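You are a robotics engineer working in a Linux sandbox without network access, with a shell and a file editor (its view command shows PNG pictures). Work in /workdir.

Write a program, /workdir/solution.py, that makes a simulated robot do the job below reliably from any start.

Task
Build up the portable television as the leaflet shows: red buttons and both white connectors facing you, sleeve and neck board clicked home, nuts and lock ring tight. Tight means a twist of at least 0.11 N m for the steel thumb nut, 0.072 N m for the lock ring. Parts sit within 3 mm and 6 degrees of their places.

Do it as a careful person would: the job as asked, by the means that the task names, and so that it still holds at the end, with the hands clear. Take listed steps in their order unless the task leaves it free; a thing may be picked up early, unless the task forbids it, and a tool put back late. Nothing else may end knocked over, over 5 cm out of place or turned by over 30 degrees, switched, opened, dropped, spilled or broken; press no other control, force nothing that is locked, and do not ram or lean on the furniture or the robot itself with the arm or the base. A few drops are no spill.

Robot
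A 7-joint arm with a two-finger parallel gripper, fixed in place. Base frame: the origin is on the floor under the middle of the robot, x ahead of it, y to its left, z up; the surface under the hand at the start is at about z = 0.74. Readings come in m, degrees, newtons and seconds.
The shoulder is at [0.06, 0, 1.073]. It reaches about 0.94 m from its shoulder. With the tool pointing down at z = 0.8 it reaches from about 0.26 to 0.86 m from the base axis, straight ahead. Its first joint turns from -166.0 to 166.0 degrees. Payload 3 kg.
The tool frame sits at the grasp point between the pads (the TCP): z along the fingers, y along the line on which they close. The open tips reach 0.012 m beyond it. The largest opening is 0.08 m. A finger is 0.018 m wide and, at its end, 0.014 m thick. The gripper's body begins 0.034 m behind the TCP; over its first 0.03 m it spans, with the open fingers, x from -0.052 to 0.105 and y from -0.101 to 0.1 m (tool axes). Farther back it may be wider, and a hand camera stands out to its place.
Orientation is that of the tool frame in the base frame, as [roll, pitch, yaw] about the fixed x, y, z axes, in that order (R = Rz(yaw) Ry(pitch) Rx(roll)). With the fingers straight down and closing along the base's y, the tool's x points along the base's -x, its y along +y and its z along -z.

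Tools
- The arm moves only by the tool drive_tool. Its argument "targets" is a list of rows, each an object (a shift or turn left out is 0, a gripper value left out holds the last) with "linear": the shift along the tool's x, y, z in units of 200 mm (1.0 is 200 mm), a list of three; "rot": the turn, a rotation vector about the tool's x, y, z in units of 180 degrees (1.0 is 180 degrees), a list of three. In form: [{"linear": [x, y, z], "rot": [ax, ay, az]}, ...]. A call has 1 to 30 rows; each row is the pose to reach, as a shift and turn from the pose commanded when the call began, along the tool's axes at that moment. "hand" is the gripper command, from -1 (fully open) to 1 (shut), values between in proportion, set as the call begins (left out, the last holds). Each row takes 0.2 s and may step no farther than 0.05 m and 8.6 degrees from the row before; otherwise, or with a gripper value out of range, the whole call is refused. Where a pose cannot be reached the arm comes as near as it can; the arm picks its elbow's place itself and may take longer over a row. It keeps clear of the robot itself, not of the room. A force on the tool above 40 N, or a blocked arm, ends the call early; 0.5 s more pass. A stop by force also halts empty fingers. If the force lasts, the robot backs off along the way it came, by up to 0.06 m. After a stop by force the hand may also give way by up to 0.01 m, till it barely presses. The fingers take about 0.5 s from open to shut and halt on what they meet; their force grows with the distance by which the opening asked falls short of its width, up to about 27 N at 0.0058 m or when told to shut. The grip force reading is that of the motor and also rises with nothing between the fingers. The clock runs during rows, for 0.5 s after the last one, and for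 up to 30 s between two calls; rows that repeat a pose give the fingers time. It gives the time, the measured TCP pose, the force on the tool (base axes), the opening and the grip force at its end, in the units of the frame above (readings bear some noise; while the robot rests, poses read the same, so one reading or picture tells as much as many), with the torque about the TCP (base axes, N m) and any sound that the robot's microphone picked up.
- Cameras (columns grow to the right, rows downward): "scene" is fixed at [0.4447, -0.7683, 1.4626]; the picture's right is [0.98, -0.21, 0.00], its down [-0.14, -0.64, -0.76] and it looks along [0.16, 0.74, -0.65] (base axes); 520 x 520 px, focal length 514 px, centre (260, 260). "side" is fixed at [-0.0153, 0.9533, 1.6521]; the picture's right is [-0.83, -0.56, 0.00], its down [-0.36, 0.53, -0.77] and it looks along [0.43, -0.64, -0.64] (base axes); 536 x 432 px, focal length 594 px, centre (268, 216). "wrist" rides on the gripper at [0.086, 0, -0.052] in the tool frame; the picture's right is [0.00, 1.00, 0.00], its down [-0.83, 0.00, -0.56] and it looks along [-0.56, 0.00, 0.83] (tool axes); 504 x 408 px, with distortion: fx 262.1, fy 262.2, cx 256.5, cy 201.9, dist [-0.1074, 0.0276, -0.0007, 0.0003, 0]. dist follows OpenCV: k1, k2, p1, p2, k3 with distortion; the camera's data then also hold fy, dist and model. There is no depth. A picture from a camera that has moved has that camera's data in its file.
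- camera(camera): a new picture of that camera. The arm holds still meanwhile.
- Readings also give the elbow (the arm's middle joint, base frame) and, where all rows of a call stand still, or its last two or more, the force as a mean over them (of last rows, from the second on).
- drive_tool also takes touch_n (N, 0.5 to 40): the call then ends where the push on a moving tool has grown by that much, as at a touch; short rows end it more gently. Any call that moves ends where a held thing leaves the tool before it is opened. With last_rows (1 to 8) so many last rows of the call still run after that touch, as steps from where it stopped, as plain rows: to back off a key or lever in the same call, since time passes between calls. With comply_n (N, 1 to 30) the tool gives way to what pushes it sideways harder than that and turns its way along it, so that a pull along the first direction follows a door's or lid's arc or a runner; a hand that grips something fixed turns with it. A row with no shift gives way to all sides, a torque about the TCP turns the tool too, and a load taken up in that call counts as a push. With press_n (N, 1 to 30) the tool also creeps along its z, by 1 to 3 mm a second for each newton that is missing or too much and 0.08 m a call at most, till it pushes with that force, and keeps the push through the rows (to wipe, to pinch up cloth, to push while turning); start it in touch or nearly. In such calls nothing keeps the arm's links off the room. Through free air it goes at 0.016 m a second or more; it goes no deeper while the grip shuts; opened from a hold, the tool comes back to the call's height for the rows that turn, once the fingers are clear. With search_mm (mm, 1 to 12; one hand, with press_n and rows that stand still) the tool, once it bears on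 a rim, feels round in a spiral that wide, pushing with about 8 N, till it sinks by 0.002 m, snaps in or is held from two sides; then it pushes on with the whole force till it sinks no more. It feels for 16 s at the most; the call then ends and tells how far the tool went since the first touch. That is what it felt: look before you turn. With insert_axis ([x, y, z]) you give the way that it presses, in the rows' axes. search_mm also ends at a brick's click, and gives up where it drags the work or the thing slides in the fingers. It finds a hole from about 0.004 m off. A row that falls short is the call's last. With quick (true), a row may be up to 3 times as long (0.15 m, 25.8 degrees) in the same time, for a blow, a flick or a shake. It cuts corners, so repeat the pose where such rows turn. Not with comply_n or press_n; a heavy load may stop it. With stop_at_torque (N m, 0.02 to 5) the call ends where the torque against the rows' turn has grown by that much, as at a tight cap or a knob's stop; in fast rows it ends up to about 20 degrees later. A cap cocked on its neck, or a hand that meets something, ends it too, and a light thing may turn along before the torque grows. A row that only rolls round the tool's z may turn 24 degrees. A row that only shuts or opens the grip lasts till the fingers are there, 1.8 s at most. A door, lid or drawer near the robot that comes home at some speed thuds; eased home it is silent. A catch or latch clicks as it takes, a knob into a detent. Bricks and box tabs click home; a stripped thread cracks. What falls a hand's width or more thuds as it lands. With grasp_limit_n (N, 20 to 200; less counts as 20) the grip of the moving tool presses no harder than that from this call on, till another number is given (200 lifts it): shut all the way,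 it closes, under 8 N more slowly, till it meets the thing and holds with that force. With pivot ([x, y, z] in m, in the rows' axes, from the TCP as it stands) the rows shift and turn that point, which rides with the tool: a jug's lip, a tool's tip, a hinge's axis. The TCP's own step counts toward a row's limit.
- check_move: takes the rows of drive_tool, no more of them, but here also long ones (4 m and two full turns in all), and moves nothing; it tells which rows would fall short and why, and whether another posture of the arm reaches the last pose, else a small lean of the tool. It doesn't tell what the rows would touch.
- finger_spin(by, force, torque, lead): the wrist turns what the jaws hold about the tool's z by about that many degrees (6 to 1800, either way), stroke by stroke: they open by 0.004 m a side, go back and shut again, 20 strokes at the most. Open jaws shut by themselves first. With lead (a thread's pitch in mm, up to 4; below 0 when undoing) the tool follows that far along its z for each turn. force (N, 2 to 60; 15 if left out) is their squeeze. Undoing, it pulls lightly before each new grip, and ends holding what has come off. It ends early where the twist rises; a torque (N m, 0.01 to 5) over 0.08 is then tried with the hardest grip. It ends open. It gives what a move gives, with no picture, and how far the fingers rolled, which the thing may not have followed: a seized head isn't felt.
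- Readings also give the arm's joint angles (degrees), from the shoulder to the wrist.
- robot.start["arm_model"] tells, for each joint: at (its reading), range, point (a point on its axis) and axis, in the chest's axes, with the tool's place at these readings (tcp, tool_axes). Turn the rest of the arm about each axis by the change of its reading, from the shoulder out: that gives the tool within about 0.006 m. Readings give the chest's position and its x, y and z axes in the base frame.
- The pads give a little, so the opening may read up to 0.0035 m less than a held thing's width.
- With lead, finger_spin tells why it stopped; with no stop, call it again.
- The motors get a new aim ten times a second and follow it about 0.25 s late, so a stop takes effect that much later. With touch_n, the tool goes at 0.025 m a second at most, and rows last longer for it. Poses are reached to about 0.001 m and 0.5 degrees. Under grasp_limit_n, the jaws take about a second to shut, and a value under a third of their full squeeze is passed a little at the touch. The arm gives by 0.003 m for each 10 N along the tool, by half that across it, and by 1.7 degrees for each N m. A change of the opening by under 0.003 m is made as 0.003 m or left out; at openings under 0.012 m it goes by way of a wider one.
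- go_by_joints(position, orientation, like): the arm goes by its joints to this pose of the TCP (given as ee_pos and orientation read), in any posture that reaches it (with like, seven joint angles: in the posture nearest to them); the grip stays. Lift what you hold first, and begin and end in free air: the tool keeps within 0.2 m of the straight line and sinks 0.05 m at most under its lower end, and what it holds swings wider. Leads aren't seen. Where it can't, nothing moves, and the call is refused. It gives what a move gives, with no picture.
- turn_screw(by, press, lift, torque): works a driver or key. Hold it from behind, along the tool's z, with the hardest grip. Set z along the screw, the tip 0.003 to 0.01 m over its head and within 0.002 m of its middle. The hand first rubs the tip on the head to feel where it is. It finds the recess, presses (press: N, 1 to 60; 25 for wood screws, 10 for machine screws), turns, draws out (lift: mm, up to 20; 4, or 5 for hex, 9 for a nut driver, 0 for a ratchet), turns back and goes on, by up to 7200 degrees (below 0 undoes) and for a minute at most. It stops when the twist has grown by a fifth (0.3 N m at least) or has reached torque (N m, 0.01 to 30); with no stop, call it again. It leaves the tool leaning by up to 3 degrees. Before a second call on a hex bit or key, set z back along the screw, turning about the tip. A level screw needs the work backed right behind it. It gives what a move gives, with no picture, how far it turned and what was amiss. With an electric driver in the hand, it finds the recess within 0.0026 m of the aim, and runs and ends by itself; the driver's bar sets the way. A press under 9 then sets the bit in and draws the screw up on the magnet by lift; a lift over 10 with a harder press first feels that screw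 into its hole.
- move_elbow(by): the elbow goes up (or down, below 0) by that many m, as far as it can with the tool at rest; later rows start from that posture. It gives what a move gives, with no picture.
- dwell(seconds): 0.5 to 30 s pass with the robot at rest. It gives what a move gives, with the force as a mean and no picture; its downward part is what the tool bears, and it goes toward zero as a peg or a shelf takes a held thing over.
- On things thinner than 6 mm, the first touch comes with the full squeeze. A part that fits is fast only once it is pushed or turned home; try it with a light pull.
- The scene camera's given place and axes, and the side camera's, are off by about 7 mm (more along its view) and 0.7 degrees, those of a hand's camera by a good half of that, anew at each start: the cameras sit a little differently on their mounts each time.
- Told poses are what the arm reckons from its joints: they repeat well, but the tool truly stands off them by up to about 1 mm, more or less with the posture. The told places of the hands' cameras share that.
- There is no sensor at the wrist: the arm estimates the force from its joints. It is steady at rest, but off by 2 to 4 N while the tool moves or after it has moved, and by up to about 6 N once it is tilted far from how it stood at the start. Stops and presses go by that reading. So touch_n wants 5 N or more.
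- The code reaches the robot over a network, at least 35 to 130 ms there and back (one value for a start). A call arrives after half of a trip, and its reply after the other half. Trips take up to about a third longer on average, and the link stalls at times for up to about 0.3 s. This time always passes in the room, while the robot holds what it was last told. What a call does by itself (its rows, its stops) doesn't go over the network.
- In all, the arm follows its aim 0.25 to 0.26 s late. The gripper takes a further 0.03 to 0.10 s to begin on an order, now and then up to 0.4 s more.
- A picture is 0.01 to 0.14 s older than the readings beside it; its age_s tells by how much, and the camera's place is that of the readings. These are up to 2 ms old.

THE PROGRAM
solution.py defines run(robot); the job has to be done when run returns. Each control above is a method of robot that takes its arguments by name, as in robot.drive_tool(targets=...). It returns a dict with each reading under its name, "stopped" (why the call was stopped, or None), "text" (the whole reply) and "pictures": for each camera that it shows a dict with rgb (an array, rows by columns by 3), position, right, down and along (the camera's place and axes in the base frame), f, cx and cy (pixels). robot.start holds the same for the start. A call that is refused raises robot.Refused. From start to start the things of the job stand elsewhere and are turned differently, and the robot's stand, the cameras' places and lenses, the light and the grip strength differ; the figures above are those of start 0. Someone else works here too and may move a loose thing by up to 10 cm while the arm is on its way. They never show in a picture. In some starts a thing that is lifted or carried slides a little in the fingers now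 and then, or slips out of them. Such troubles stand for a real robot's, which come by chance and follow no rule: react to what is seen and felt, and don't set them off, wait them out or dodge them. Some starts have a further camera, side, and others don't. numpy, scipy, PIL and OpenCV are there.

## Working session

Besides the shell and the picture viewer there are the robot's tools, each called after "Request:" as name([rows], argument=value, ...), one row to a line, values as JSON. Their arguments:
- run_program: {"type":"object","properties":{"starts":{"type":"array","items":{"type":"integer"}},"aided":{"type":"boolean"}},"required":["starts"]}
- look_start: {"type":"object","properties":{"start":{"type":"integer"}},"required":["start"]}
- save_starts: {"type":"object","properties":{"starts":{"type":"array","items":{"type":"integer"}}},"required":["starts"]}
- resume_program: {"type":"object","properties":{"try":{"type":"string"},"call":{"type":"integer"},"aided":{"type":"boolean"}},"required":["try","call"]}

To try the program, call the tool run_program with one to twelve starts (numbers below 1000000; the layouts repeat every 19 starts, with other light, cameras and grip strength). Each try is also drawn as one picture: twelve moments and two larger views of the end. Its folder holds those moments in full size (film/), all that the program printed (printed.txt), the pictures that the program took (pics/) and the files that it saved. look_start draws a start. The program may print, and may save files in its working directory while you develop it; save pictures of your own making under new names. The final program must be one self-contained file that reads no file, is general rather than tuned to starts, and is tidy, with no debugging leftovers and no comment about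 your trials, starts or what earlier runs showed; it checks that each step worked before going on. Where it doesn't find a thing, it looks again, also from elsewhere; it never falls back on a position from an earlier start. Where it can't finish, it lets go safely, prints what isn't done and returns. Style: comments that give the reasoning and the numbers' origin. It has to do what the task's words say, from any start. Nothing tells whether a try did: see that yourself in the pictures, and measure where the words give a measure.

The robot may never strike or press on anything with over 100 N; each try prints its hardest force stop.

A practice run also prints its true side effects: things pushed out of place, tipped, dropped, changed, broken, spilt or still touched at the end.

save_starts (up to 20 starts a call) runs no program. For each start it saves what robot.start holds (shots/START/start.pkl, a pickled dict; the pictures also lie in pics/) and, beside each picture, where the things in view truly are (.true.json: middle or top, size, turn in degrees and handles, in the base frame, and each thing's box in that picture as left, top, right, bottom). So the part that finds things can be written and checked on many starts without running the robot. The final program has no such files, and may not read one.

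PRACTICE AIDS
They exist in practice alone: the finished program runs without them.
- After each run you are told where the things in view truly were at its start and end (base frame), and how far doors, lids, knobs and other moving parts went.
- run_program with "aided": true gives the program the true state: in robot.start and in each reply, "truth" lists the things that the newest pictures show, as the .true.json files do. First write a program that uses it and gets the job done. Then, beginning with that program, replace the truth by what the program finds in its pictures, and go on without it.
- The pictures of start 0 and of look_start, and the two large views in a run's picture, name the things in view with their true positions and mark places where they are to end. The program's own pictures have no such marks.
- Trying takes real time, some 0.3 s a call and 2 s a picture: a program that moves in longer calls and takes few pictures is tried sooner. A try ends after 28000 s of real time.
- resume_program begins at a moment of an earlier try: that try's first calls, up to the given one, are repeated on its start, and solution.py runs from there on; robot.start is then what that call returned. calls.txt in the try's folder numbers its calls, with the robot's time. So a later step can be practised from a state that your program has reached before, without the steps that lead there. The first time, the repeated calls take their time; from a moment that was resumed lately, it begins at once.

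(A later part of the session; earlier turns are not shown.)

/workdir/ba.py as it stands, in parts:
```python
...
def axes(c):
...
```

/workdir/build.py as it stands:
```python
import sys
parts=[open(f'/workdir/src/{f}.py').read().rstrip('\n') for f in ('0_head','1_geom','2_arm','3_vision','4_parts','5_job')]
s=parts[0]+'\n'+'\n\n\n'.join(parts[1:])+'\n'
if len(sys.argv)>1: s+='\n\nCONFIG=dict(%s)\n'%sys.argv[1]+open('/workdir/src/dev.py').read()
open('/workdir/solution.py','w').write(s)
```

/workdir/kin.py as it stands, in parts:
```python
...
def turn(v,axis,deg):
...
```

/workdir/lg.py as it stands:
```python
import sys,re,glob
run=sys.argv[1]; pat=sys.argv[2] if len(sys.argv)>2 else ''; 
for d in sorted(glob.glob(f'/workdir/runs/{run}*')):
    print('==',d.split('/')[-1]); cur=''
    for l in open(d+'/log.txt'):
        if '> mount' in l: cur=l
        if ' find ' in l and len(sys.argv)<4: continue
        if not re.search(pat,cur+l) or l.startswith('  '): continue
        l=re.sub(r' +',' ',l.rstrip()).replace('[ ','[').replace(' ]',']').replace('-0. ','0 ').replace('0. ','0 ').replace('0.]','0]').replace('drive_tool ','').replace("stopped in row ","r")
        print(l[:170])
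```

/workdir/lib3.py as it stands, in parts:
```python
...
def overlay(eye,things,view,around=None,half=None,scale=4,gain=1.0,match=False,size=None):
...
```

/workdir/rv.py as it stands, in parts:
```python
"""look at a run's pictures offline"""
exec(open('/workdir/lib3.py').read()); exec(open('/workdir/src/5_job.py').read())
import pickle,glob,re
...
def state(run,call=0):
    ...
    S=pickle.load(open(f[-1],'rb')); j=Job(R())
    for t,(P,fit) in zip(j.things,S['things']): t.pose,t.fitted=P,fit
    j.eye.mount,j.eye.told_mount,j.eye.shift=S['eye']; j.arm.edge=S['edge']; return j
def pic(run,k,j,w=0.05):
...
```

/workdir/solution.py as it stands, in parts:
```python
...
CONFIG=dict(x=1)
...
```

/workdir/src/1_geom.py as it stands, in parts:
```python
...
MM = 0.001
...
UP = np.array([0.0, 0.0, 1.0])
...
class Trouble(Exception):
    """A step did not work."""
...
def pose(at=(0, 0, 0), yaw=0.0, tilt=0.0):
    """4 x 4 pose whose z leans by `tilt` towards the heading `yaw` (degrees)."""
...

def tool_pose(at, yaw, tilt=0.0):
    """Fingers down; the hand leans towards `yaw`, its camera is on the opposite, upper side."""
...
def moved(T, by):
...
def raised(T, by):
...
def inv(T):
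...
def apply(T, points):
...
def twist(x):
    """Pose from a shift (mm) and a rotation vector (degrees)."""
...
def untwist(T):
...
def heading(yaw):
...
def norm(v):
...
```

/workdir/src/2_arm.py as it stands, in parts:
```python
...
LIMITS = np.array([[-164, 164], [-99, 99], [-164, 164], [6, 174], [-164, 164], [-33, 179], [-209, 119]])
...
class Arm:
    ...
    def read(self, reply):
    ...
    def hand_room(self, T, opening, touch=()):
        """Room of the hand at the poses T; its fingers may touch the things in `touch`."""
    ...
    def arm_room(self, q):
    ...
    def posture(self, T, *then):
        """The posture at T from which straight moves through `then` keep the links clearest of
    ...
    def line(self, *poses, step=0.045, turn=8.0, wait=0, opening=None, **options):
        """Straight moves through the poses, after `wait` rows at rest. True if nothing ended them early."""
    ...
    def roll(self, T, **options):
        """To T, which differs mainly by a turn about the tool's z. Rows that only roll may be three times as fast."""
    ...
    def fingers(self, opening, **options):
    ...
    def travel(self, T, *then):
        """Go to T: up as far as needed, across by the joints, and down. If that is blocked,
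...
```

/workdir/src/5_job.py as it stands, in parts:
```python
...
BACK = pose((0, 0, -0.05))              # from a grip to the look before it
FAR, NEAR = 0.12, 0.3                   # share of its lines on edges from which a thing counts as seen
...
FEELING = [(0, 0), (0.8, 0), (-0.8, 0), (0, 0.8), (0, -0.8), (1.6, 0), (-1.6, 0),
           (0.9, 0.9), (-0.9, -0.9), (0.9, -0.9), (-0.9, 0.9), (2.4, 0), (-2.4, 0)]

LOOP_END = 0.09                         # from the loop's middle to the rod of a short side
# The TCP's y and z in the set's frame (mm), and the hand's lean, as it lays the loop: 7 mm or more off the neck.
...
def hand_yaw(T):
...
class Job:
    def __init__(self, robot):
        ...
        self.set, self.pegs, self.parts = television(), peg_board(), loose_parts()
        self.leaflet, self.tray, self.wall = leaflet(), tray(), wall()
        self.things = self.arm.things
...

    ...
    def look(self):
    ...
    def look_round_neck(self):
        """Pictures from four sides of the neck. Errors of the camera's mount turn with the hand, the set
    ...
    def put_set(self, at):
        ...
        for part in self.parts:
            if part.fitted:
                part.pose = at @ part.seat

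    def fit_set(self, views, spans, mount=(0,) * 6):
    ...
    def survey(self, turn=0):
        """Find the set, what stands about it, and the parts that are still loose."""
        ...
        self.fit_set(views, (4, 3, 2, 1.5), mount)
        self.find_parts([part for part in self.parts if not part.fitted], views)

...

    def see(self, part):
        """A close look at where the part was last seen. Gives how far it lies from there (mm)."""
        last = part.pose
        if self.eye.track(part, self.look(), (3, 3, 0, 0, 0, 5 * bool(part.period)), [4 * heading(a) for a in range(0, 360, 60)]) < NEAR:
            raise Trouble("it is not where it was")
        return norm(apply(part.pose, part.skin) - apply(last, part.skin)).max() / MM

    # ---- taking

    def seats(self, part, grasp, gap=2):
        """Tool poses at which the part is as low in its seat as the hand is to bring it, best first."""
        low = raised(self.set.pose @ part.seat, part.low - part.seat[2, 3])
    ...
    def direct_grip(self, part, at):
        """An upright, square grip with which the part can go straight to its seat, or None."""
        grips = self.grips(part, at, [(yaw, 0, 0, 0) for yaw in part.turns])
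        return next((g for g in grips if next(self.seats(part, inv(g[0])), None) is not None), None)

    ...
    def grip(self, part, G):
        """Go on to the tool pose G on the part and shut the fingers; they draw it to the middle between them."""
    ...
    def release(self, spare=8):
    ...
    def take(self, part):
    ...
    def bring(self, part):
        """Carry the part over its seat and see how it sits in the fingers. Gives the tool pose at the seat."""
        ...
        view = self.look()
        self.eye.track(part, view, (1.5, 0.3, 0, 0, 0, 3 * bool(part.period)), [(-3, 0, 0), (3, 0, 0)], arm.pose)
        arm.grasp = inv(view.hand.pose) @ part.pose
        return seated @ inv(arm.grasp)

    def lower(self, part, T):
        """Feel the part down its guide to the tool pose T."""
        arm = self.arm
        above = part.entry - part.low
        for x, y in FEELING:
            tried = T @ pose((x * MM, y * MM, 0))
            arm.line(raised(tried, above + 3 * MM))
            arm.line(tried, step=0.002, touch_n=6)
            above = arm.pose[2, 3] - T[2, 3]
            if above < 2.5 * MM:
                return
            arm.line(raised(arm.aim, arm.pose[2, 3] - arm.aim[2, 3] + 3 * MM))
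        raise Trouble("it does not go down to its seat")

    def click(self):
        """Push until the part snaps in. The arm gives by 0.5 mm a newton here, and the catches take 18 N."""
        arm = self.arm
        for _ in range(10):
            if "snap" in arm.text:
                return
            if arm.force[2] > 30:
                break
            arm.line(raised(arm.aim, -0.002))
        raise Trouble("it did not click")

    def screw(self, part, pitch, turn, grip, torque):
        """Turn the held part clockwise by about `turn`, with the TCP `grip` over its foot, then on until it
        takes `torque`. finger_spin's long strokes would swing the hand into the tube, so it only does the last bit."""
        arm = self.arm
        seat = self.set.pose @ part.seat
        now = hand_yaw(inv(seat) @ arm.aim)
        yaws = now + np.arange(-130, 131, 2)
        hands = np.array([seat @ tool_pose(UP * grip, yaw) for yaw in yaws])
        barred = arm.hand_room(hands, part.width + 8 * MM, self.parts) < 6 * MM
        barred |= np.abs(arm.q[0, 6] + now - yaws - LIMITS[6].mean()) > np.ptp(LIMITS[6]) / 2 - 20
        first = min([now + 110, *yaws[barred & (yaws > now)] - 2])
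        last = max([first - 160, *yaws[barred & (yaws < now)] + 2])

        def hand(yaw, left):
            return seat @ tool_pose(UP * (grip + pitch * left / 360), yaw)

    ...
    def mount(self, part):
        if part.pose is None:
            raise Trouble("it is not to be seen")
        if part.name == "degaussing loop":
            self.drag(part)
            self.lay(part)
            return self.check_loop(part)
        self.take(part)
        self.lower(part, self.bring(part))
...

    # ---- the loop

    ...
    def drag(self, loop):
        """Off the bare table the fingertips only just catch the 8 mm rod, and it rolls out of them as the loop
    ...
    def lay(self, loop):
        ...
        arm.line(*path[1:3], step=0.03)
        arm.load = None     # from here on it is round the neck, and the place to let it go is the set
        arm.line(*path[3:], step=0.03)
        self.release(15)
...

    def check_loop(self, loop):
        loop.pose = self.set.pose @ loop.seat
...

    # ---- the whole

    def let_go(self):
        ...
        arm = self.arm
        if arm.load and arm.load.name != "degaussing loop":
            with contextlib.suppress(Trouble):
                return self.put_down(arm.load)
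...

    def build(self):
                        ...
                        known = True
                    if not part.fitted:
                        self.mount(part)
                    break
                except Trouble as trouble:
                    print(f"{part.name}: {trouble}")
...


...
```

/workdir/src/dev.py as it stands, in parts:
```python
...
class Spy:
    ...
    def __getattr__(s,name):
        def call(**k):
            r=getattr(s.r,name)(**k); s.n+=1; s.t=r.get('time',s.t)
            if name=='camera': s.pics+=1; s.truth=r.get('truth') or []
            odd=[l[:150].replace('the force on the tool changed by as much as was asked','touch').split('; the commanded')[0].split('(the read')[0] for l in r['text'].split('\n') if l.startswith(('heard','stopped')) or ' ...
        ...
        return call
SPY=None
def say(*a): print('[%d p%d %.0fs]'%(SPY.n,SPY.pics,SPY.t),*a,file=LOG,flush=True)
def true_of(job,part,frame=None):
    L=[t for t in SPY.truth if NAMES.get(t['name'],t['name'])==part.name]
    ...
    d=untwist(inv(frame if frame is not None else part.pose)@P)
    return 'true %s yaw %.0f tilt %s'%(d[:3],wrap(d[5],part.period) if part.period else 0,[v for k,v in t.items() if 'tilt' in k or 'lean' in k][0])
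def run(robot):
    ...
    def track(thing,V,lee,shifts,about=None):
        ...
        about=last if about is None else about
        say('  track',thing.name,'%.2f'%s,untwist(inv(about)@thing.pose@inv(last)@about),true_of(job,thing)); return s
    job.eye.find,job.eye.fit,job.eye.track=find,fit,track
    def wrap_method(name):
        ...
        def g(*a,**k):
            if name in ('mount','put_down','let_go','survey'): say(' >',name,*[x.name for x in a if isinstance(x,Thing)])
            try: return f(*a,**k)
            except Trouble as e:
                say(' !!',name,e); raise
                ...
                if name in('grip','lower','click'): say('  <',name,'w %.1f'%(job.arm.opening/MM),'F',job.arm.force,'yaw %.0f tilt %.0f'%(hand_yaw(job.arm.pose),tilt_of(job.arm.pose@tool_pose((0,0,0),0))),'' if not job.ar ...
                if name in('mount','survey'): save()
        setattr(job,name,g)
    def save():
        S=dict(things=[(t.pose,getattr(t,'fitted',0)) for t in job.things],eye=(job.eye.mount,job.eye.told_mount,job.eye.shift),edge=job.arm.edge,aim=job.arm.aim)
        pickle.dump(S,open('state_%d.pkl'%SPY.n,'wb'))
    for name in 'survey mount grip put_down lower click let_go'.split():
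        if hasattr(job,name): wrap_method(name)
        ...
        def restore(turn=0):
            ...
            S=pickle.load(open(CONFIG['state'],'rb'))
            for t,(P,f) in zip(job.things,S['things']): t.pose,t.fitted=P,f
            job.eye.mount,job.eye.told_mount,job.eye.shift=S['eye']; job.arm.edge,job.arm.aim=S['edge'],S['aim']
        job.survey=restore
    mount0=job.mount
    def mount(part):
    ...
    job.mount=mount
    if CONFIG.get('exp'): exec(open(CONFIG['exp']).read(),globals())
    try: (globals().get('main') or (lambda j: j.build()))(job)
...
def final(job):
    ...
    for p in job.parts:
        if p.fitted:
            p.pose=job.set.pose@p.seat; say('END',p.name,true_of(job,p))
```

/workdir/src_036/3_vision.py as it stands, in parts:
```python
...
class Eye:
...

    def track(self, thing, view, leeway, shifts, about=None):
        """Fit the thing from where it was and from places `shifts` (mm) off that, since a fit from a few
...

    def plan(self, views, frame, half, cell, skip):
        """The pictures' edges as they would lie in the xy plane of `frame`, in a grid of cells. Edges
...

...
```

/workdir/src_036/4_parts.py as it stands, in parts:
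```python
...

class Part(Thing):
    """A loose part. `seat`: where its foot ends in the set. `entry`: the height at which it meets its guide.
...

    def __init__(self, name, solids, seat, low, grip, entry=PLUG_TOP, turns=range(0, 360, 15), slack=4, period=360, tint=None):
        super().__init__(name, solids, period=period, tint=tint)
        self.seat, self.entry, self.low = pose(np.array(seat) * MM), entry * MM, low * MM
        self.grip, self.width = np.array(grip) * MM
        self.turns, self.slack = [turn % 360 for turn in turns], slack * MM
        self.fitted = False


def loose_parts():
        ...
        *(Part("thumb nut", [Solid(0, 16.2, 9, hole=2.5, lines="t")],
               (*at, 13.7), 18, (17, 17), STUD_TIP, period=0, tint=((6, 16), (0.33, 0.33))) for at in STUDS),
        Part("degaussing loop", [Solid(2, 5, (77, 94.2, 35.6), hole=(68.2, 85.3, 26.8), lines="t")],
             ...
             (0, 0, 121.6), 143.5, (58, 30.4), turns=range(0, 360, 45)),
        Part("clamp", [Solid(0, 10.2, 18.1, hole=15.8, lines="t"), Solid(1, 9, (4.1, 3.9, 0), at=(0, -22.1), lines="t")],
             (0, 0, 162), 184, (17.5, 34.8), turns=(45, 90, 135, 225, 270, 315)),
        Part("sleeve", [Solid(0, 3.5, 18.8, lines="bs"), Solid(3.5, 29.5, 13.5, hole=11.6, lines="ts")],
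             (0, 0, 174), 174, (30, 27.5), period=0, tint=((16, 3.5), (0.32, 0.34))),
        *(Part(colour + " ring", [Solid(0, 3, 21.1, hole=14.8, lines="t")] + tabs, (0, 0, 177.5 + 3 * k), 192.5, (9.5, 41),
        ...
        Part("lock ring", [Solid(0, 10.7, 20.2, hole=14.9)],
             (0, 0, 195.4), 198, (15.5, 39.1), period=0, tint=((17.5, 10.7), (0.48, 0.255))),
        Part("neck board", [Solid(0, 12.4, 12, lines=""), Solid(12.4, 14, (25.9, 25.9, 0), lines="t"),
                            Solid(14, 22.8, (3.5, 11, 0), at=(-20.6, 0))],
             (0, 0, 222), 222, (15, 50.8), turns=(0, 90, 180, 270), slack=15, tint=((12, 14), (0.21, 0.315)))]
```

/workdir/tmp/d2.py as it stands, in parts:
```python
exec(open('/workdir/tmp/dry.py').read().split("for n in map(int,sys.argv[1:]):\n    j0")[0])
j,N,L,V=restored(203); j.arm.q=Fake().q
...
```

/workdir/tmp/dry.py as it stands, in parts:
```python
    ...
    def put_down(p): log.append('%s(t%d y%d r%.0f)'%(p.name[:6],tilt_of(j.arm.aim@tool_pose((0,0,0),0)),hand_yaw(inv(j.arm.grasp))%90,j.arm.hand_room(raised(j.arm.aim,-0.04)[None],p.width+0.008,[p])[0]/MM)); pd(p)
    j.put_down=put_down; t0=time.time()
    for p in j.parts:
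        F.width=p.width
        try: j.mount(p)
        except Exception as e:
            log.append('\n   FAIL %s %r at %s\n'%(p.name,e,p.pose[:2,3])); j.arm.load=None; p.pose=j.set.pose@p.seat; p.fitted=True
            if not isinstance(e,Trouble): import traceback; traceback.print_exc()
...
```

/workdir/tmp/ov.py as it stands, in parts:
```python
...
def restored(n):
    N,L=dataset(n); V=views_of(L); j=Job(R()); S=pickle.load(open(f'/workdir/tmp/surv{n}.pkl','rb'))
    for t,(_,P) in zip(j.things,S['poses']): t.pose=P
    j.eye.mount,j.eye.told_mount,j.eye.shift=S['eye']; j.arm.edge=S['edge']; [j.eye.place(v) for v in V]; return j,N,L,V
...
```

View /workdir/tmp/o.png

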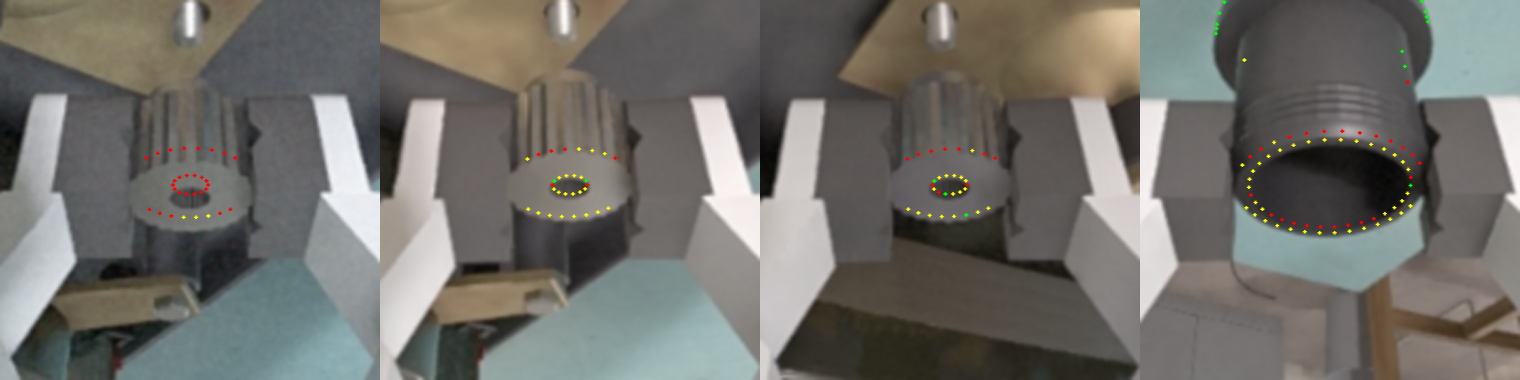

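```bash
cd /workdir && python3 - <<'E'
def sub(a,b):
    global s
    assert s.count(a)>=1,a
    s=s.replace(a,b)
def between(a,b,new):
    global s
    i=s.index(a); k=s.index(b,i); s=s[:i]+new+s[k:]
s=open('src/3_vision.py').read()
between('    def track(self','    def plan(self','''    def track(self, thing, view, leeway, starts, about=None):
        """Fit the thing from where it was and from poses that are off that by `starts` (mm, degrees), since
        a fit from a few mm away may settle on the wrong rim. Keeps the best, and gives how sure it is."""
        last, fits = thing.pose, []
        about = last if about is None else about
        for start in [(0,) * 6, *starts]:
            there = about @ twist(start)
            thing.pose = there @ inv(about) @ last
            fits.append((self.fit(thing, [view], leeway, (5, 3, 2, 1.5), about=there) + 0.03 * (not fits), thing.pose))
        sure, thing.pose = max(fits, key=lambda fit: fit[0])
        return sure

''')
open('src/3_vision.py','w').write(s)

s=open('src/4_parts.py').read()
sub('''    def __init__(self, name, solids, seat, low, grip, entry=PLUG_TOP, turns=range(0, 360, 15), slack=4, period=360, tint=None):
''','''    def __init__(self, name, solids, seat, low, grip, entry=PLUG_TOP, turns=range(0, 360, 15), slack=4,
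                 period=360, tint=None, thread=None, snaps=False):
''')
sub('''        self.fitted = False
''','''        self.thread, self.snaps = thread, snaps
        self.placed = None      # once it is on its guide for good: the tool's pose then, in the set's frame
        self.fitted = False
''')
sub('''class Part(Thing):''','''class Thread:
    """`pitch` in mm. `turn`: the degrees from where the thread takes to just short of tight. `grip`: the TCP's height
    over the foot while turning (mm), at which the fingertips keep off what lies under it. `torque`: the twist to end with."""

    def __init__(self, pitch, turn, grip, torque):
        self.pitch, self.turn, self.grip, self.torque = pitch * MM, turn, grip * MM, torque


class Part(Thing):''')
sub("period=0, tint=((6, 16), (0.33, 0.33))) for at in STUDS),","period=0, tint=((6, 16), (0.33, 0.33)),\n               thread=Thread(0.8, 2120, 21.5, 0.16)) for at in STUDS),")
sub("period=0, tint=((17.5, 10.7), (0.48, 0.255))),","period=0, tint=((17.5, 10.7), (0.48, 0.255)),\n             thread=Thread(1.5, 960, 15.5, 0.15)),")
sub("(0.32, 0.34))),","(0.32, 0.34)), snaps=True),")
sub("(0.21, 0.315)))]","(0.21, 0.315)), snaps=True)]")
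sub('at=(0, -22.1), lines="t")]','at=(0, -22.1), lines="ts")]')
open('src/4_parts.py','w').write(s)

s=open('src/5_job.py').read()
sub("            if part.fitted:\n                part.pose = at @ part.seat","            if part.placed is not None:\n                part.pose = at @ part.seat")
sub("if not part.fitted], views)","if part.placed is None], views)")
between('    def see(self','    # ---- taking','''    def see(self, part):
        """A close look at where the part was last seen. Gives how far it lies from there (mm)."""
        last, view, leeway = part.pose, self.look(), (3, 3, 0, 0, 0, 5 * bool(part.period))
        sure = self.eye.track(part, view, leeway, [(*4 * heading(a), 0, 0, 0) for a in range(0, 360, 60)])
        if part.period:
            sure = self.eye.track(part, view, leeway, [(0, 0, 0, 0, 0, turn) for turn in (-24, -12, 12, 24)])
        if sure < NEAR:
            raise Trouble("it is not where it was")
        return norm(apply(part.pose, part.skin) - apply(last, part.skin)).max() / MM

''')
sub("[(yaw, 0, 0, 0) for yaw in part.turns])","[(yaw, 0, 0, 15 * bool(part.period and yaw % 90)) for yaw in part.turns])")
sub('''        self.eye.track(part, view, (1.5, 0.3, 0, 0, 0, 3 * bool(part.period)), [(-3, 0, 0), (3, 0, 0)], arm.pose)
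''','''        slides = [(3 * k, 0, 0, 0, 0, 0) for k in PAIR] + [(0, 0, 0, 0, 0, 10 * k) for k in PAIR if part.period]
        self.eye.track(part, view, (1, 0.3, 1, 0, 0, 3 * bool(part.period)), slides, arm.pose)
''')
between('    def lower(self','    def click(self','''    def lower(self, part, T):
        """Feel the part down its guide to the tool pose T."""
        arm = self.arm
        above = part.entry - part.low
        for x, y in FEELING:
            tried = T @ pose((x * MM, y * MM, 0))
            arm.line(raised(tried, above + 3 * MM))
            arm.line(tried, step=0.002, touch_n=6)
            above = arm.pose[2, 3] - T[2, 3]
            if above < 3.5 * MM and (not part.thread or self.start_thread(part)):
                return
            above = max(above, 3.5 * MM)
            arm.line(raised(arm.aim, T[2, 3] + above + 3 * MM - arm.aim[2, 3]))
        raise Trouble("it does not go down to its seat")

    def stroke(self, part):
        """The hand's headings in the set's frame from and to which it can turn the part, the present one within them."""
        arm = self.arm
        now = hand_yaw(inv(self.set.pose) @ arm.aim)
        yaws = now + np.arange(-130, 131, 2)
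        hands = np.array([self.set.pose @ part.seat @ tool_pose(UP * part.thread.grip, yaw) for yaw in yaws])
        barred = arm.hand_room(hands, part.width + 8 * MM, self.parts) < 6 * MM
        barred |= np.abs(arm.q[0, 6] + now - yaws - LIMITS[6].mean()) > np.ptp(LIMITS[6]) / 2 - 20
        first = min([now + 110, *yaws[barred & (yaws > now)] - 2])
        return first, now, max([first - 160, *yaws[barred & (yaws < now)] + 2])

    def start_thread(self, part):
        """Give the held part a first turn. True if it then stands a light pull: the arm gives by 0.4 mm
        a newton, so the hand stays behind if the part is fast, and 2.5 mm do not lift the set."""
        arm = self.arm
        _, now, last = self.stroke(part)
        start = arm.aim
        arm.roll(raised(start, -0.5 * MM - part.thread.pitch * (now - last) / 360) @ pose(yaw=now - last))
        down = arm.pose[2, 3]
        arm.line(raised(arm.aim, down + 2.5 * MM - arm.aim[2, 3]))
        fast = arm.pose[2, 3] - down < 1.2 * MM
        if fast:
            arm.line(raised(arm.aim, -2.5 * MM))
            part.thread.turn -= now - last
        else:
            arm.roll(raised(start, 4 * MM))
        return fast

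''')
between('    def screw(self','    # ---- the loop','''    def screw(self, part):
        """Turn the part home stroke by stroke, then on until it takes its torque. The long strokes of
        finger_spin would swing the hand into the tube, so it only does the last bit, where it feels the twist."""
        arm, thread = self.arm, part.thread
        first, _, last = self.stroke(part)

        def hand(yaw):
            return self.set.pose @ part.seat @ tool_pose(UP * (thread.grip + thread.pitch * thread.turn / 360), yaw)

        self.release(6)
        while thread.turn > 10:
            stroke = min(first - last, thread.turn)
            arm.roll(hand(last + stroke))
            arm.fingers(0, grasp_limit_n=20)
            if abs(arm.opening - part.width) > 3 * MM:
                raise Trouble("it is not on its thread")
            thread.turn -= stroke
            arm.roll(hand(last))
            self.release(6)
        for _ in range(15):
            arm.roll(hand(first))
            arm.aim = None
            arm.read(self.robot.finger_spin(by=float(min(first - last - 20, 85)), force=10, torque=thread.torque))
            arm.aim = arm.pose
            if "rose to the torque" in arm.text:
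                return
        raise Trouble("it does not get tight")

    def in_seat(self, part):
        """Whether the picture shows the part in its seat. The set is loose; if it has shifted, it is measured anew."""
        views, last = [self.look()], self.set.pose
        self.fit_set(views, (6, 4, 3, 2))
        shift = norm(apply(self.set.pose, self.set.skin) - apply(last, self.set.skin)).max()
        self.put_set(last)
        if shift > 2.5 * MM:
            self.fit_set(self.look_round_neck(), (10, 7, 5, 3, 2, 1.5))
        seat = part.pose
        sure = self.eye.fit(part, views, (1, 1, 2, 2, 2, 4 * bool(part.period)), (4, 3, 2, 1.5))
        off, part.pose = untwist(inv(seat) @ part.pose), seat
        return sure > 0.22 and norm(off[:3]) < 3 and norm(off[3:5]) < 5

    def take_again(self, part):
        """Go back to a part that was let go on its guide. True if it needs the hand, which then holds it as before."""
        arm, T = self.arm, self.set.pose @ part.placed
        arm.fingers(part.width + 8 * MM)
        arm.travel(raised(T, 0.05), T)
        if not part.thread and self.in_seat(part):
            return False
        part.placed, part.pose = None, T @ arm.grasp
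        self.grip(part, inv(arm.grasp))
        return True

    def mount(self, part):
        arm = self.arm
        if part.placed is None:
            self.take(part)
            self.lower(part, self.bring(part))
            if part.snaps:
                self.click()
        elif not self.take_again(part):
            return
        part.placed = inv(self.set.pose) @ arm.aim
        if part.thread:
            self.screw(part)
        else:
            self.release()
        arm.line(raised(arm.aim, 0.05))
        if not self.in_seat(part):
            raise Trouble("it is not in its seat")

''')
sub("            arm.aim = None\n","")
sub("        arm.load = None     # from here on it is round the neck, and the place to let it go is the set\n","        loop.placed = inv(self.set.pose) @ path[-1]     # from here on it is round the neck\n")
between('    def check_loop(self','    # ---- the whole','''    def press_rod(self, loop, side):
        """Feel with shut fingers for the loop's rod on one side of the tube, and give its height over its
        seat. The rod may have come to rest on the tube's rim, 54 mm high; then it is wiped off outwards."""
        arm = self.arm

        def hand(out, z):
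            reach = LOOP_END if side % 180 else LOOP_SIDE
            return self.set.pose @ tool_pose(heading(side) * (reach + out * MM) + UP * (z + 12) * MM, side + 180)

        arm.travel(hand(0, 90), hand(6, 44))
        if arm.line(hand(0, 57), step=0.003, touch_n=5):
            arm.line(hand(6, 57))
        else:
            arm.line(moved(arm.aim, (hand(6, 0) - hand(0, 0))[:3, 3]), step=0.002)
        arm.line(hand(6, 42), step=0.002, touch_n=6)
        height = arm.pose[2, 3] - hand(6, 48)[2, 3]
        arm.line(hand(6, 90))
        return height

    def mount_loop(self, loop):
        """Black on the dark shell, a loop that hangs on the tube's rim looks like one that is down on
        the lugs. So it is checked by touch: on its short sides, and if one is high, on all."""
        if loop.placed is None:
            self.drag(loop)
            self.lay(loop)
        self.arm.fingers(0)
        self.fit_set(self.look_round_neck(), (10, 7, 5, 3, 2, 1.5))
        for sides in ((90, -90), (180, 0, 90, -90)):
            heights = np.array([self.press_rod(loop, side) for side in sides])
            if np.abs(heights).max() < 3 * MM:
                return
        if heights.max() < -3 * MM:
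            loop.placed = None
        raise Trouble("it is not down on the lugs")

''')
sub("LOOP_END = 0.09                         # from the loop's middle to the rod of a short side","LOOP_END, LOOP_SIDE = 0.09, 0.073       # from the loop's middle to the rods of its short and long sides")
sub('''        if arm.load and arm.load.name != "degaussing loop":
''','''        if arm.load and arm.load.placed is not None:
            arm.load = None
        if arm.load and arm.load is not self.loop:
''')
sub('''        self.leaflet, self.tray''','''        self.loop = next(part for part in self.parts if part.name == "degaussing loop")
        self.leaflet, self.tray''')
sub('''                    if not part.fitted:
                        self.mount(part)
                    break
''','''                    if part.pose is None:
                        raise Trouble("it is not to be seen")
                    if not part.fitted:
                        (self.mount_loop if part is self.loop else self.mount)(part)
                    part.fitted = True
                    break
''')
open('src/5_job.py','w').write(s)

s=open('src/dev.py').read()
sub("for t,(P,f) in zip(job.things,S['things']): t.pose,t.fitted=P,f","for t,(P,f) in zip(job.things,S['things']): t.pose,t.fitted,t.placed=P,f is not None and f is not False and f is not 0,(f if isinstance(f,np.ndarray) else np.eye(4) if f else None)".replace("f is not None and f is not False and f is not 0","bool(np.any(f))"))
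sub("getattr(t,'fitted',0))","getattr(t,'placed',None))")
between("    mount0=job.mount","    if CONFIG.get('exp')","""    for name in ('mount','mount_loop'):
        setattr(job,name,lambda part,f=getattr(job,name): f(part) if job.parts.index(part) in CONFIG.get('only',range(99)) else None)
""")
sub("""if name in ('mount','put_down','let_go','survey'): say(' >',name,""","""if name in ('mount','mount_loop','put_down','let_go','survey'): say(' >',name.replace('_loop',''),""")
sub("""            try: return f(*a,**k)
""","""            try:
                p0=job.arm.pose; r=f(*a,**k)
                if name=='press_rod': say('  < rod',a[1],'%.1f'%(r/MM))
                if name=='start_thread': say('  < thread',r,job.arm.force,'rise %.1f'%(RISE[0]/MM))
                return r
""")
sub("if name in('mount','survey'): save()","if name in('mount','mount_loop','survey'): save()")
sub("'survey mount grip put_down lower click let_go'","'survey mount mount_loop grip put_down lower click let_go press_rod start_thread'")
sub("            if name=='camera': s.pics","            if name=='drive_tool' and len(k['targets'])==1 and -0.02<k['targets'][0]['linear'][2]<-0.005: RISE[0]=r['ee_pos'][2]-s.z\n            if 'ee_pos' in r: s.z=r['ee_pos'][2]\n            if name=='camera': s.pics")
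sub("SPY=None","SPY=None; RISE=[0]")
sub("""        say('  track',thing.name,'%.2f'%s,untwist(inv(about)@thing.pose@inv(last)@about),true_of(job,thing)); return s""","""        say('  track',thing.name,'%.2f'%s,untwist(inv(about)@thing.pose@inv(last)@about),true_of(job,thing,axes=None if about is last else about)); return s""")
sub("def true_of(job,part,frame=None):","def true_of(job,part,frame=None,axes=None):")
sub("    return 'true %s","    if axes is not None: d[:3]=axes[:3,:3].T@part.pose[:3,:3]@d[:3]\n    return 'true %s")
sub("        if p.fitted:\n","        if p.placed is not None:\n")
open('src/dev.py','w').write(s)
s=open('rv.py').read(); sub("t.pose,t.fitted=P,fit","t.pose=P"); open('rv.py','w').write(s)
E
cat > tmp/t5.py <<'E'
exec(open('/workdir/rv.py').read())
j=state('039_start1900',360); arm=j.arm; arm.q=np.array([[0,20,0,110,0,45,0.]])
for side in (90,-90,180,0):
  for tilt in (0,-10,-20):
    def hand(out,z): return j.set.pose@tool_pose(heading(side)*((LOOP_END if side%180 else LOOP_SIDE)+out*MM)+UP*(z+12)*MM,side+180,tilt)
    q=arm.posture(hand(0,90),hand(6,44)); print(side,tilt,np.round(arm.hand_room(np.array([hand(0,90),hand(0,57),hand(6,44)]),0,[j.loop])/MM,1),None if q is None else (q[0].round(),(arm.arm_room(q)/MM).round()))
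# clamp heading
v=pic('039_start1900',39,j,0.051); c=j.parts[6]; T=v.hand.pose@inv(BACK)
for y0 in (45,135,225,315):
    c.pose=T@inv(tool_pose(UP*c.grip,y0)); p0=c.pose; j.look=lambda: v; j.see(c); print(y0,untwist(inv(p0)@c.pose).round(1),round(j.eye.fit(c,[v],(1,1,0,0,0,1)),2))
E
python3 tmp/t5.py; ls runs/039_start1900/*.pkl runs/039_start1901/*.pkl | xargs -n1 basename | tr '\n' ' '
```

```text
90 0 [25.1  2.9  1.8] (array([ 16.,  26.,  -0., 119.,   0.,  34., 106.]), array([50.]))
90 -10 [25.4  2.7  1.4] (array([ 42.,  30., -25., 117.,   4.,  39., 107.]), array([50.]))
90 -20 [25.4  2.7  0.6] (array([ 60.,  38., -42., 114.,   9.,  45., 106.]), array([50.]))
-90 0 [25.1  2.9  1.8] (array([-14.,  24.,  12., 124.,  -9.,  33., -86.]), array([50.]))
-90 -10 [25.4  2.7  1.4] (array([-37.,  28.,  32., 124.,  -9.,  34., -90.]), array([50.]))
-90 -20 [25.4  2.7  0.6] (array([ -42.,   30.,   36.,  123.,    4.,   35., -103.]), array([50.]))
180 0 [ 9.  -0.3 -3.9] (array([  8.,  15.,   0., 138.,  -0.,  27.,   8.]), array([36.]))
180 -10 [16.4  1.   1.4] (array([ 11.,  14.,  -3., 144.,  -4.,  11.,  12.]), array([50.]))
180 -20 [16.1  0.7  1.1] (array([ 23.,  16., -13., 149.,   0.,  -4.,  11.]), array([50.]))
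0 0 [  9.   -5.5 -12.9] None
0 -10 [16.4  1.  -2.2] None
0 -20 [16.1  0.7  1.1] (array([   3.,   44.,    3.,   85.,   -0.,   71., -174.]), array([50.]))
45 [ -0.8  -0.7   0.   -0.    0.  -10.2] 0.65
135 [ 0.7 -0.8 -0.  -0.   0.   1. ] 0.61
225 [ 0.8  0.7  0.   0.  -0.  -0.6] 0.65
315 [-0.7  0.8 -0.  -0.  -0.   0. ] 0.66
state_209.pkl state_316.pkl state_356.pkl state_391.pkl state_425.pkl state_43.pkl state_452.pkl state_471.pkl state_491.pkl state_511.pkl state_531.pkl state_551.pkl state_571.pkl state_62.pkl state_622.pkl state_661.pkl state_82.pkl state_118.pkl state_139.pkl state_161.pkl state_207.pkl state_252.pkl state_297.pkl state_342.pkl state_43.pkl state_62.pkl state_73.pkl 
```

```bash
cd /workdir && python3 - <<'E'
s=open('src/5_job.py').read()
s=s.replace('''            reach = LOOP_END if side % 180 else LOOP_SIDE
            return self.set.pose @ tool_pose(heading(side) * (reach + out * MM) + UP * (z + 12) * MM, side + 180)
''','''            reach = LOOP_END if side % 180 else LOOP_SIDE
            lean = {0: -20, 180: -10}.get(side, 0)      # on the long sides an upright hand would touch the tube
            return self.set.pose @ tool_pose(heading(side) * (reach + out * MM) + UP * (z + 12) * MM, side + 180, lean)
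''')
open('src/5_job.py','w').write(s)
E
cat > tmp/t5.py <<'E'
exec(open('/workdir/rv.py').read())
j=state('039_start1900',360); ims=[]; c=j.parts[6]; j.things[:]=[c]
for run,p,w,B in (('039_start1900',39,.051,BACK),('039_start1900',40,.035,np.eye(4))):
    v=pic(run,p,j,w); c.pose=v.hand.pose@inv(B)@inv(tool_pose(UP*c.grip,45))@pose(yaw=-11); j.eye.fit(c,[v],(2,2,1,0,0,3),(4,3,2))
    ims.append(cv2.resize(overlay(j.eye,[c],v,around=c.pose[:3,3]+UP*0.005,half=0.032,size=600,gain=1.3),(600,600)))
cv2.imwrite('tmp/o.png',np.hstack(ims))
E
python3 tmp/t5.py
cat > tmp/e1.py <<'E'
def main(j):
    j.survey(); loop=j.loop; j.arm.fingers(0)
    for side in (90,-90,180,0,90): j.press_rod(loop,side)
    j.look_round_neck(); say('loop',true_of(j,loop))
E
python3 build.py "state='/workdir/runs/039_start1900/state_356.pkl',exp='/workdir/tmp/e1.py'"
```

```text
(no output)
```

View /workdir/tmp/o.png

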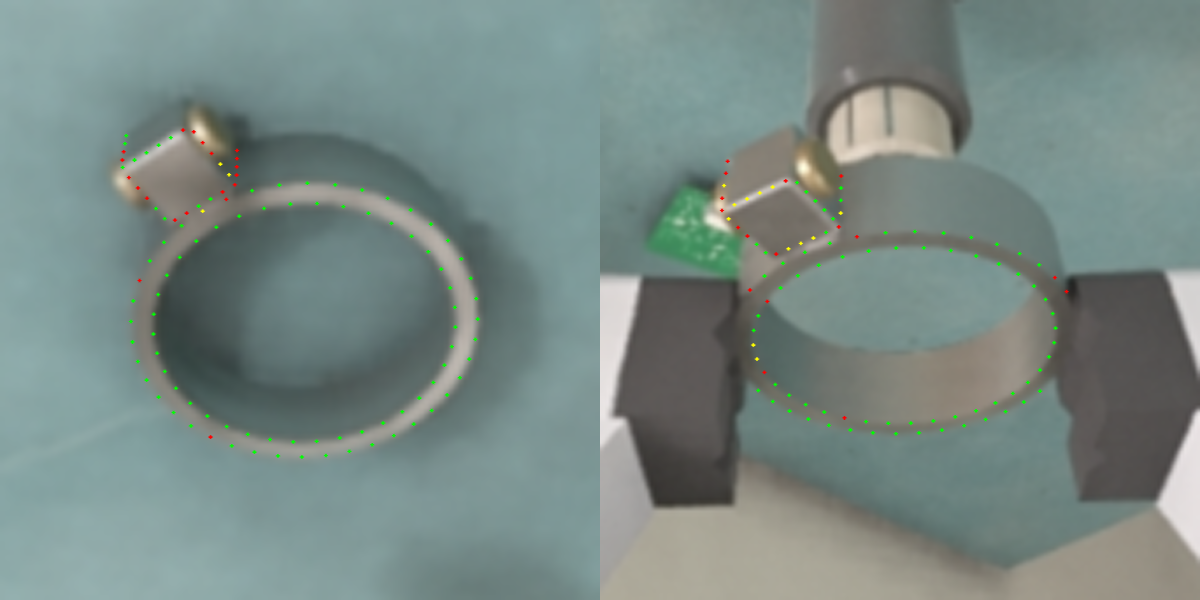

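Request:
resume_program(try="039_start1900", call=356, aided=true)

```text
start 1900: the program ran to its end; ended at 727 s after 49 calls; force stops 0; side effects: none; picture: runs/040_start1900/film.png
truly, at the start (base frame, m): oval speaker middle [0.758, 0.3, 0.754], turned -81.0 degrees; button board middle [0.711, -0.22, 0.768], turned -90.0 degrees; degaussing loop middle [0.551, 0.369, 0.744], turned 49.0 degrees; deflection yoke middle [0.737, 0.441, 0.766], turned 73.0 degrees; yoke clamp middle [0.773, -0.203, 0.745], turned -97.0 degrees; purity ring middle [0.635, -0.26, 0.761], turned -90.0 degrees; purity ring middle [0.555, -0.19, 0.761], turned -90.0 degrees; four-pole ring middle [0.555, -0.33, 0.761], turned -90.0 degrees; four-pole ring middle [0.635, -0.19, 0.761], turned -90.0 degrees; six-pole ring middle [0.555, -0.26, 0.761], turned -90.0 degrees; six-pole ring middle [0.635, -0.33, 0.761], turned -90.0 degrees; steel thumb nut middle [0.757, 0.031, 0.748], turned 20.0 degrees; steel thumb nut middle [0.754, 0.179, 0.748], turned 60.0 degrees; magnet sleeve middle [0.764, -0.267, 0.755], turned 172.0 degrees; lock ring middle [0.559, -0.402, 0.745], turned -115.0 degrees; neck board middle [0.868, 0.206, 0.751], turned -75.0 degrees
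truly, at the end (base frame, m): oval speaker middle [0.624, -0.075, 0.766], turned -90.0 degrees; button board middle [0.529, 0.071, 0.764], turned -90.0 degrees; degaussing loop middle [0.625, 0.069, 0.784], turned -91.0 degrees; deflection yoke middle [0.737, 0.441, 0.766], turned 73.0 degrees; yoke clamp middle [0.773, -0.203, 0.745], turned -97.0 degrees; purity ring middle [0.635, -0.26, 0.761], turned -90.0 degrees; purity ring middle [0.555, -0.19, 0.761], turned -90.0 degrees; four-pole ring middle [0.555, -0.33, 0.761], turned -90.0 degrees; four-pole ring middle [0.635, -0.19, 0.761], turned -90.0 degrees; six-pole ring middle [0.555, -0.26, 0.761], turned -90.0 degrees; six-pole ring middle [0.635, -0.33, 0.761], turned -90.0 degrees; steel thumb nut middle [0.574, -0.075, 0.762], turned 54.0 degrees; steel thumb nut middle [0.674, -0.075, 0.762], turned 159.0 degrees; magnet sleeve middle [0.764, -0.267, 0.755], turned 172.0 degrees; lock ring middle [0.559, -0.402, 0.745], turned -115.0 degrees; neck board middle [0.868, 0.206, 0.751], turned -75.0 degrees
end 727 s, 4 pictures
```

```bash
cd /workdir && python3 lg.py 040 | cut -c1-150
```

```text
== 040_start1900
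[6 p0 650s] * ['r7: touch'] [625.5 167. 800.2] [0.9 1.4 1.]
[7 p0 651s] < rod 90 0.2
[13 p0 666s] * ['r7: touch'] [624.8 -25.5 800.2] [0.2 1.3 0.1]
[14 p0 667s] < rod -90 0.2
[20 p0 679s] * ['r8: touch'] [546.2 70.6 799.6] [-0.5 0.4 2.3]
[21 p0 680s] < rod 180 -0.4
[25 p0 692s] * ['r11: touch'] [698.3 71. 810.3] [0.4 0.7 0.7]
[27 p0 696s] * ['r9: touch'] [704.3 70.6 798.8] [0.4 1.5 0.9]
[28 p0 697s] < rod 0 -1.2
[34 p0 713s] * ['r8: touch'] [625.6 166.9 800] [0.5 1.4 0.2]
[35 p0 714s] < rod 90 0.0
[49 p4 727s] loop true [0.3 -1.8 -2.] yaw -1 tilt 0
```

```bash
cd /workdir && sed -i 's/at=(0, -22.1), lines="ts")/at=(0, -22.1), lines="t")/' src/4_parts.py && cat > tmp/e1.py <<'E'
def main(j):
    j.survey(); part=j.parts[2]; arm=j.arm
    j.take(part); T=j.bring(part)
    FEELING[:]=[(3.5,0),(2.2,0),(1.5,0),(0.8,0),(0,0)]
    j.lower(part,raised(T,0.001)); say('turn',part.thread.turn); j.look(); say(true_of(j,part))
E
python3 build.py "state='/workdir/runs/036_start954/state_118.pkl',exp='/workdir/tmp/e1.py'"
```

```text
(no output)
```

Request:
resume_program(try="036_start954", call=118, aided=true)

```text
start 954: the program ran to its end; ended at 221 s after 34 calls; force stops 0; side effects: pt nut0 is still touched; picture: runs/041_start954/film.png
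truly, at the start (base frame, m): oval speaker middle [0.694, 0.32, 0.754], turned 165.0 degrees; button board middle [0.711, -0.27, 0.768], turned -90.0 degrees; degaussing loop middle [0.539, 0.321, 0.744], turned 82.0 degrees; deflection yoke middle [0.828, 0.239, 0.766], turned 165.0 degrees; yoke clamp middle [0.365, -0.234, 0.745], turned 118.0 degrees; purity ring middle [0.635, -0.31, 0.761], turned -90.0 degrees; purity ring middle [0.555, -0.24, 0.761], turned -90.0 degrees; four-pole ring middle [0.555, -0.38, 0.761], turned -90.0 degrees; four-pole ring middle [0.634, -0.24, 0.761], turned -93.0 degrees; six-pole ring middle [0.554, -0.31, 0.761], turned -92.0 degrees; six-pole ring middle [0.635, -0.38, 0.761], turned -90.0 degrees; steel thumb nut middle [0.773, 0.079, 0.748], turned -135.0 degrees; steel thumb nut middle [0.585, -0.44, 0.748], turned -151.0 degrees; magnet sleeve middle [0.764, -0.398, 0.755], turned -84.0 degrees; lock ring middle [0.487, -0.438, 0.745], turned -4.0 degrees; neck board middle [0.439, -0.052, 0.751], turned 61.0 degrees
truly, at the end (base frame, m): oval speaker middle [0.626, -0.126, 0.766], turned 90.0 degrees; button board middle [0.53, 0.019, 0.764], turned -89.0 degrees; degaussing loop middle [0.539, 0.321, 0.744], turned 82.0 degrees; deflection yoke middle [0.828, 0.239, 0.766], turned 165.0 degrees; yoke clamp middle [0.365, -0.234, 0.745], turned 118.0 degrees; purity ring middle [0.635, -0.31, 0.761], turned -90.0 degrees; purity ring middle [0.555, -0.24, 0.761], turned -90.0 degrees; four-pole ring middle [0.555, -0.38, 0.761], turned -90.0 degrees; four-pole ring middle [0.634, -0.24, 0.761], turned -93.0 degrees; six-pole ring middle [0.554, -0.31, 0.761], turned -92.0 degrees; six-pole ring middle [0.635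, -0.38, 0.761], turned -90.0 degrees; steel thumb nut middle [0.576, -0.126, 0.767], turned -88.0 degrees; lock ring middle [0.487, -0.438, 0.745], turned -4.0 degrees; neck board middle [0.439, -0.052, 0.751], turned 61.0 degrees; portable television middle [0.618, -0.018, 0.856], turned -90.0 degrees; television leaflet middle [0.917, -0.162, 0.873], turned -91.0 degrees
end 221 s, 3 pictures
```

```bash
cd /workdir && python3 lg.py 041 | cut -c1-150
```

```text
== 041_start954
[5 p1 184s] track thumb nut 0.73 [0.3 -0.1 0 0 0 0] true [-0.1 0.2 0] yaw 0 tilt 0
[8 p1 188s] < grip w 16.6 F [0.7 0.4 -0.3] yaw -30 tilt 0 foot [148.3 58.8 0]
[15 p2 199s] track thumb nut 0.47 [-0.3 0 -0.9 0 0 -0] true [0.1 0 0.6] yaw 0 tilt 0
[17 p2 202s] * ['r3: touch'] [577.3 -129.4 777.7] [-0.1 0.8 1.8]
[20 p2 206s] < thread False [1. 0.4 -1.6] rise 2.1
[23 p2 209s] * ['r4: touch'] [576.5 -127.6 777.5] [0.2 -0.4 1.8]
[26 p2 213s] < thread False [0.1 0.6 -1.] rise 1.8
[29 p2 217s] * ['r4: touch'] [576.3 -126.5 775.4] [2.3 0.2 0.8]
[32 p2 220s] < thread True [-2. 3.6 -3.6] rise 0.1
[32 p2 220s] < lower w 16.3 F [-2. 3.6 -3.6] yaw 18 tilt 0 foot [-48.8 -146.1 18.7]
[32 p2 220s] turn 2018.0
[34 p3 221s] true [0.1 0.2 0.3] yaw 0 tilt 0
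```

```bash
cd /workdir && python3 - <<'E'
s=open('tmp/dry.py').read()
s=s.replace("    j.put_down=put_down;","    st,pr=j.start_thread,j.press_rod; j.start_thread=lambda p:(st(p),True)[1]; j.press_rod=lambda *a:0*pr(*a)\n    j.put_down=put_down;").replace("try: j.mount(p)","try: (j.mount_loop if p is j.loop else j.mount)(p)").replace("p.fitted=True","p.placed=np.eye(4)")
open('tmp/dry.py','w').write(s)
E
(python3 tmp/dry.py 190 193 & python3 tmp/dry.py 203 205; wait) 2>&1 | cut -c1-260; python3 build.py "x=1"
```

```text
190 0 sim 732 cpu 23 thumb (t9 y30 r8) yoke(t10 y44 r50) neck b(t20 y89 r25)
193 3 sim 718 cpu 19 yoke(t20 y44 r8) neck b(t19 y89 r25)
203 13 sim 712 cpu 20 sleeve(t29 y74 r21) neck b(t35 y0 r2)
205 15 sim 734 cpu 24 speake(t9 y30 r44) lock r(t19 y14 r22) neck b(t9 y75 r11)
```

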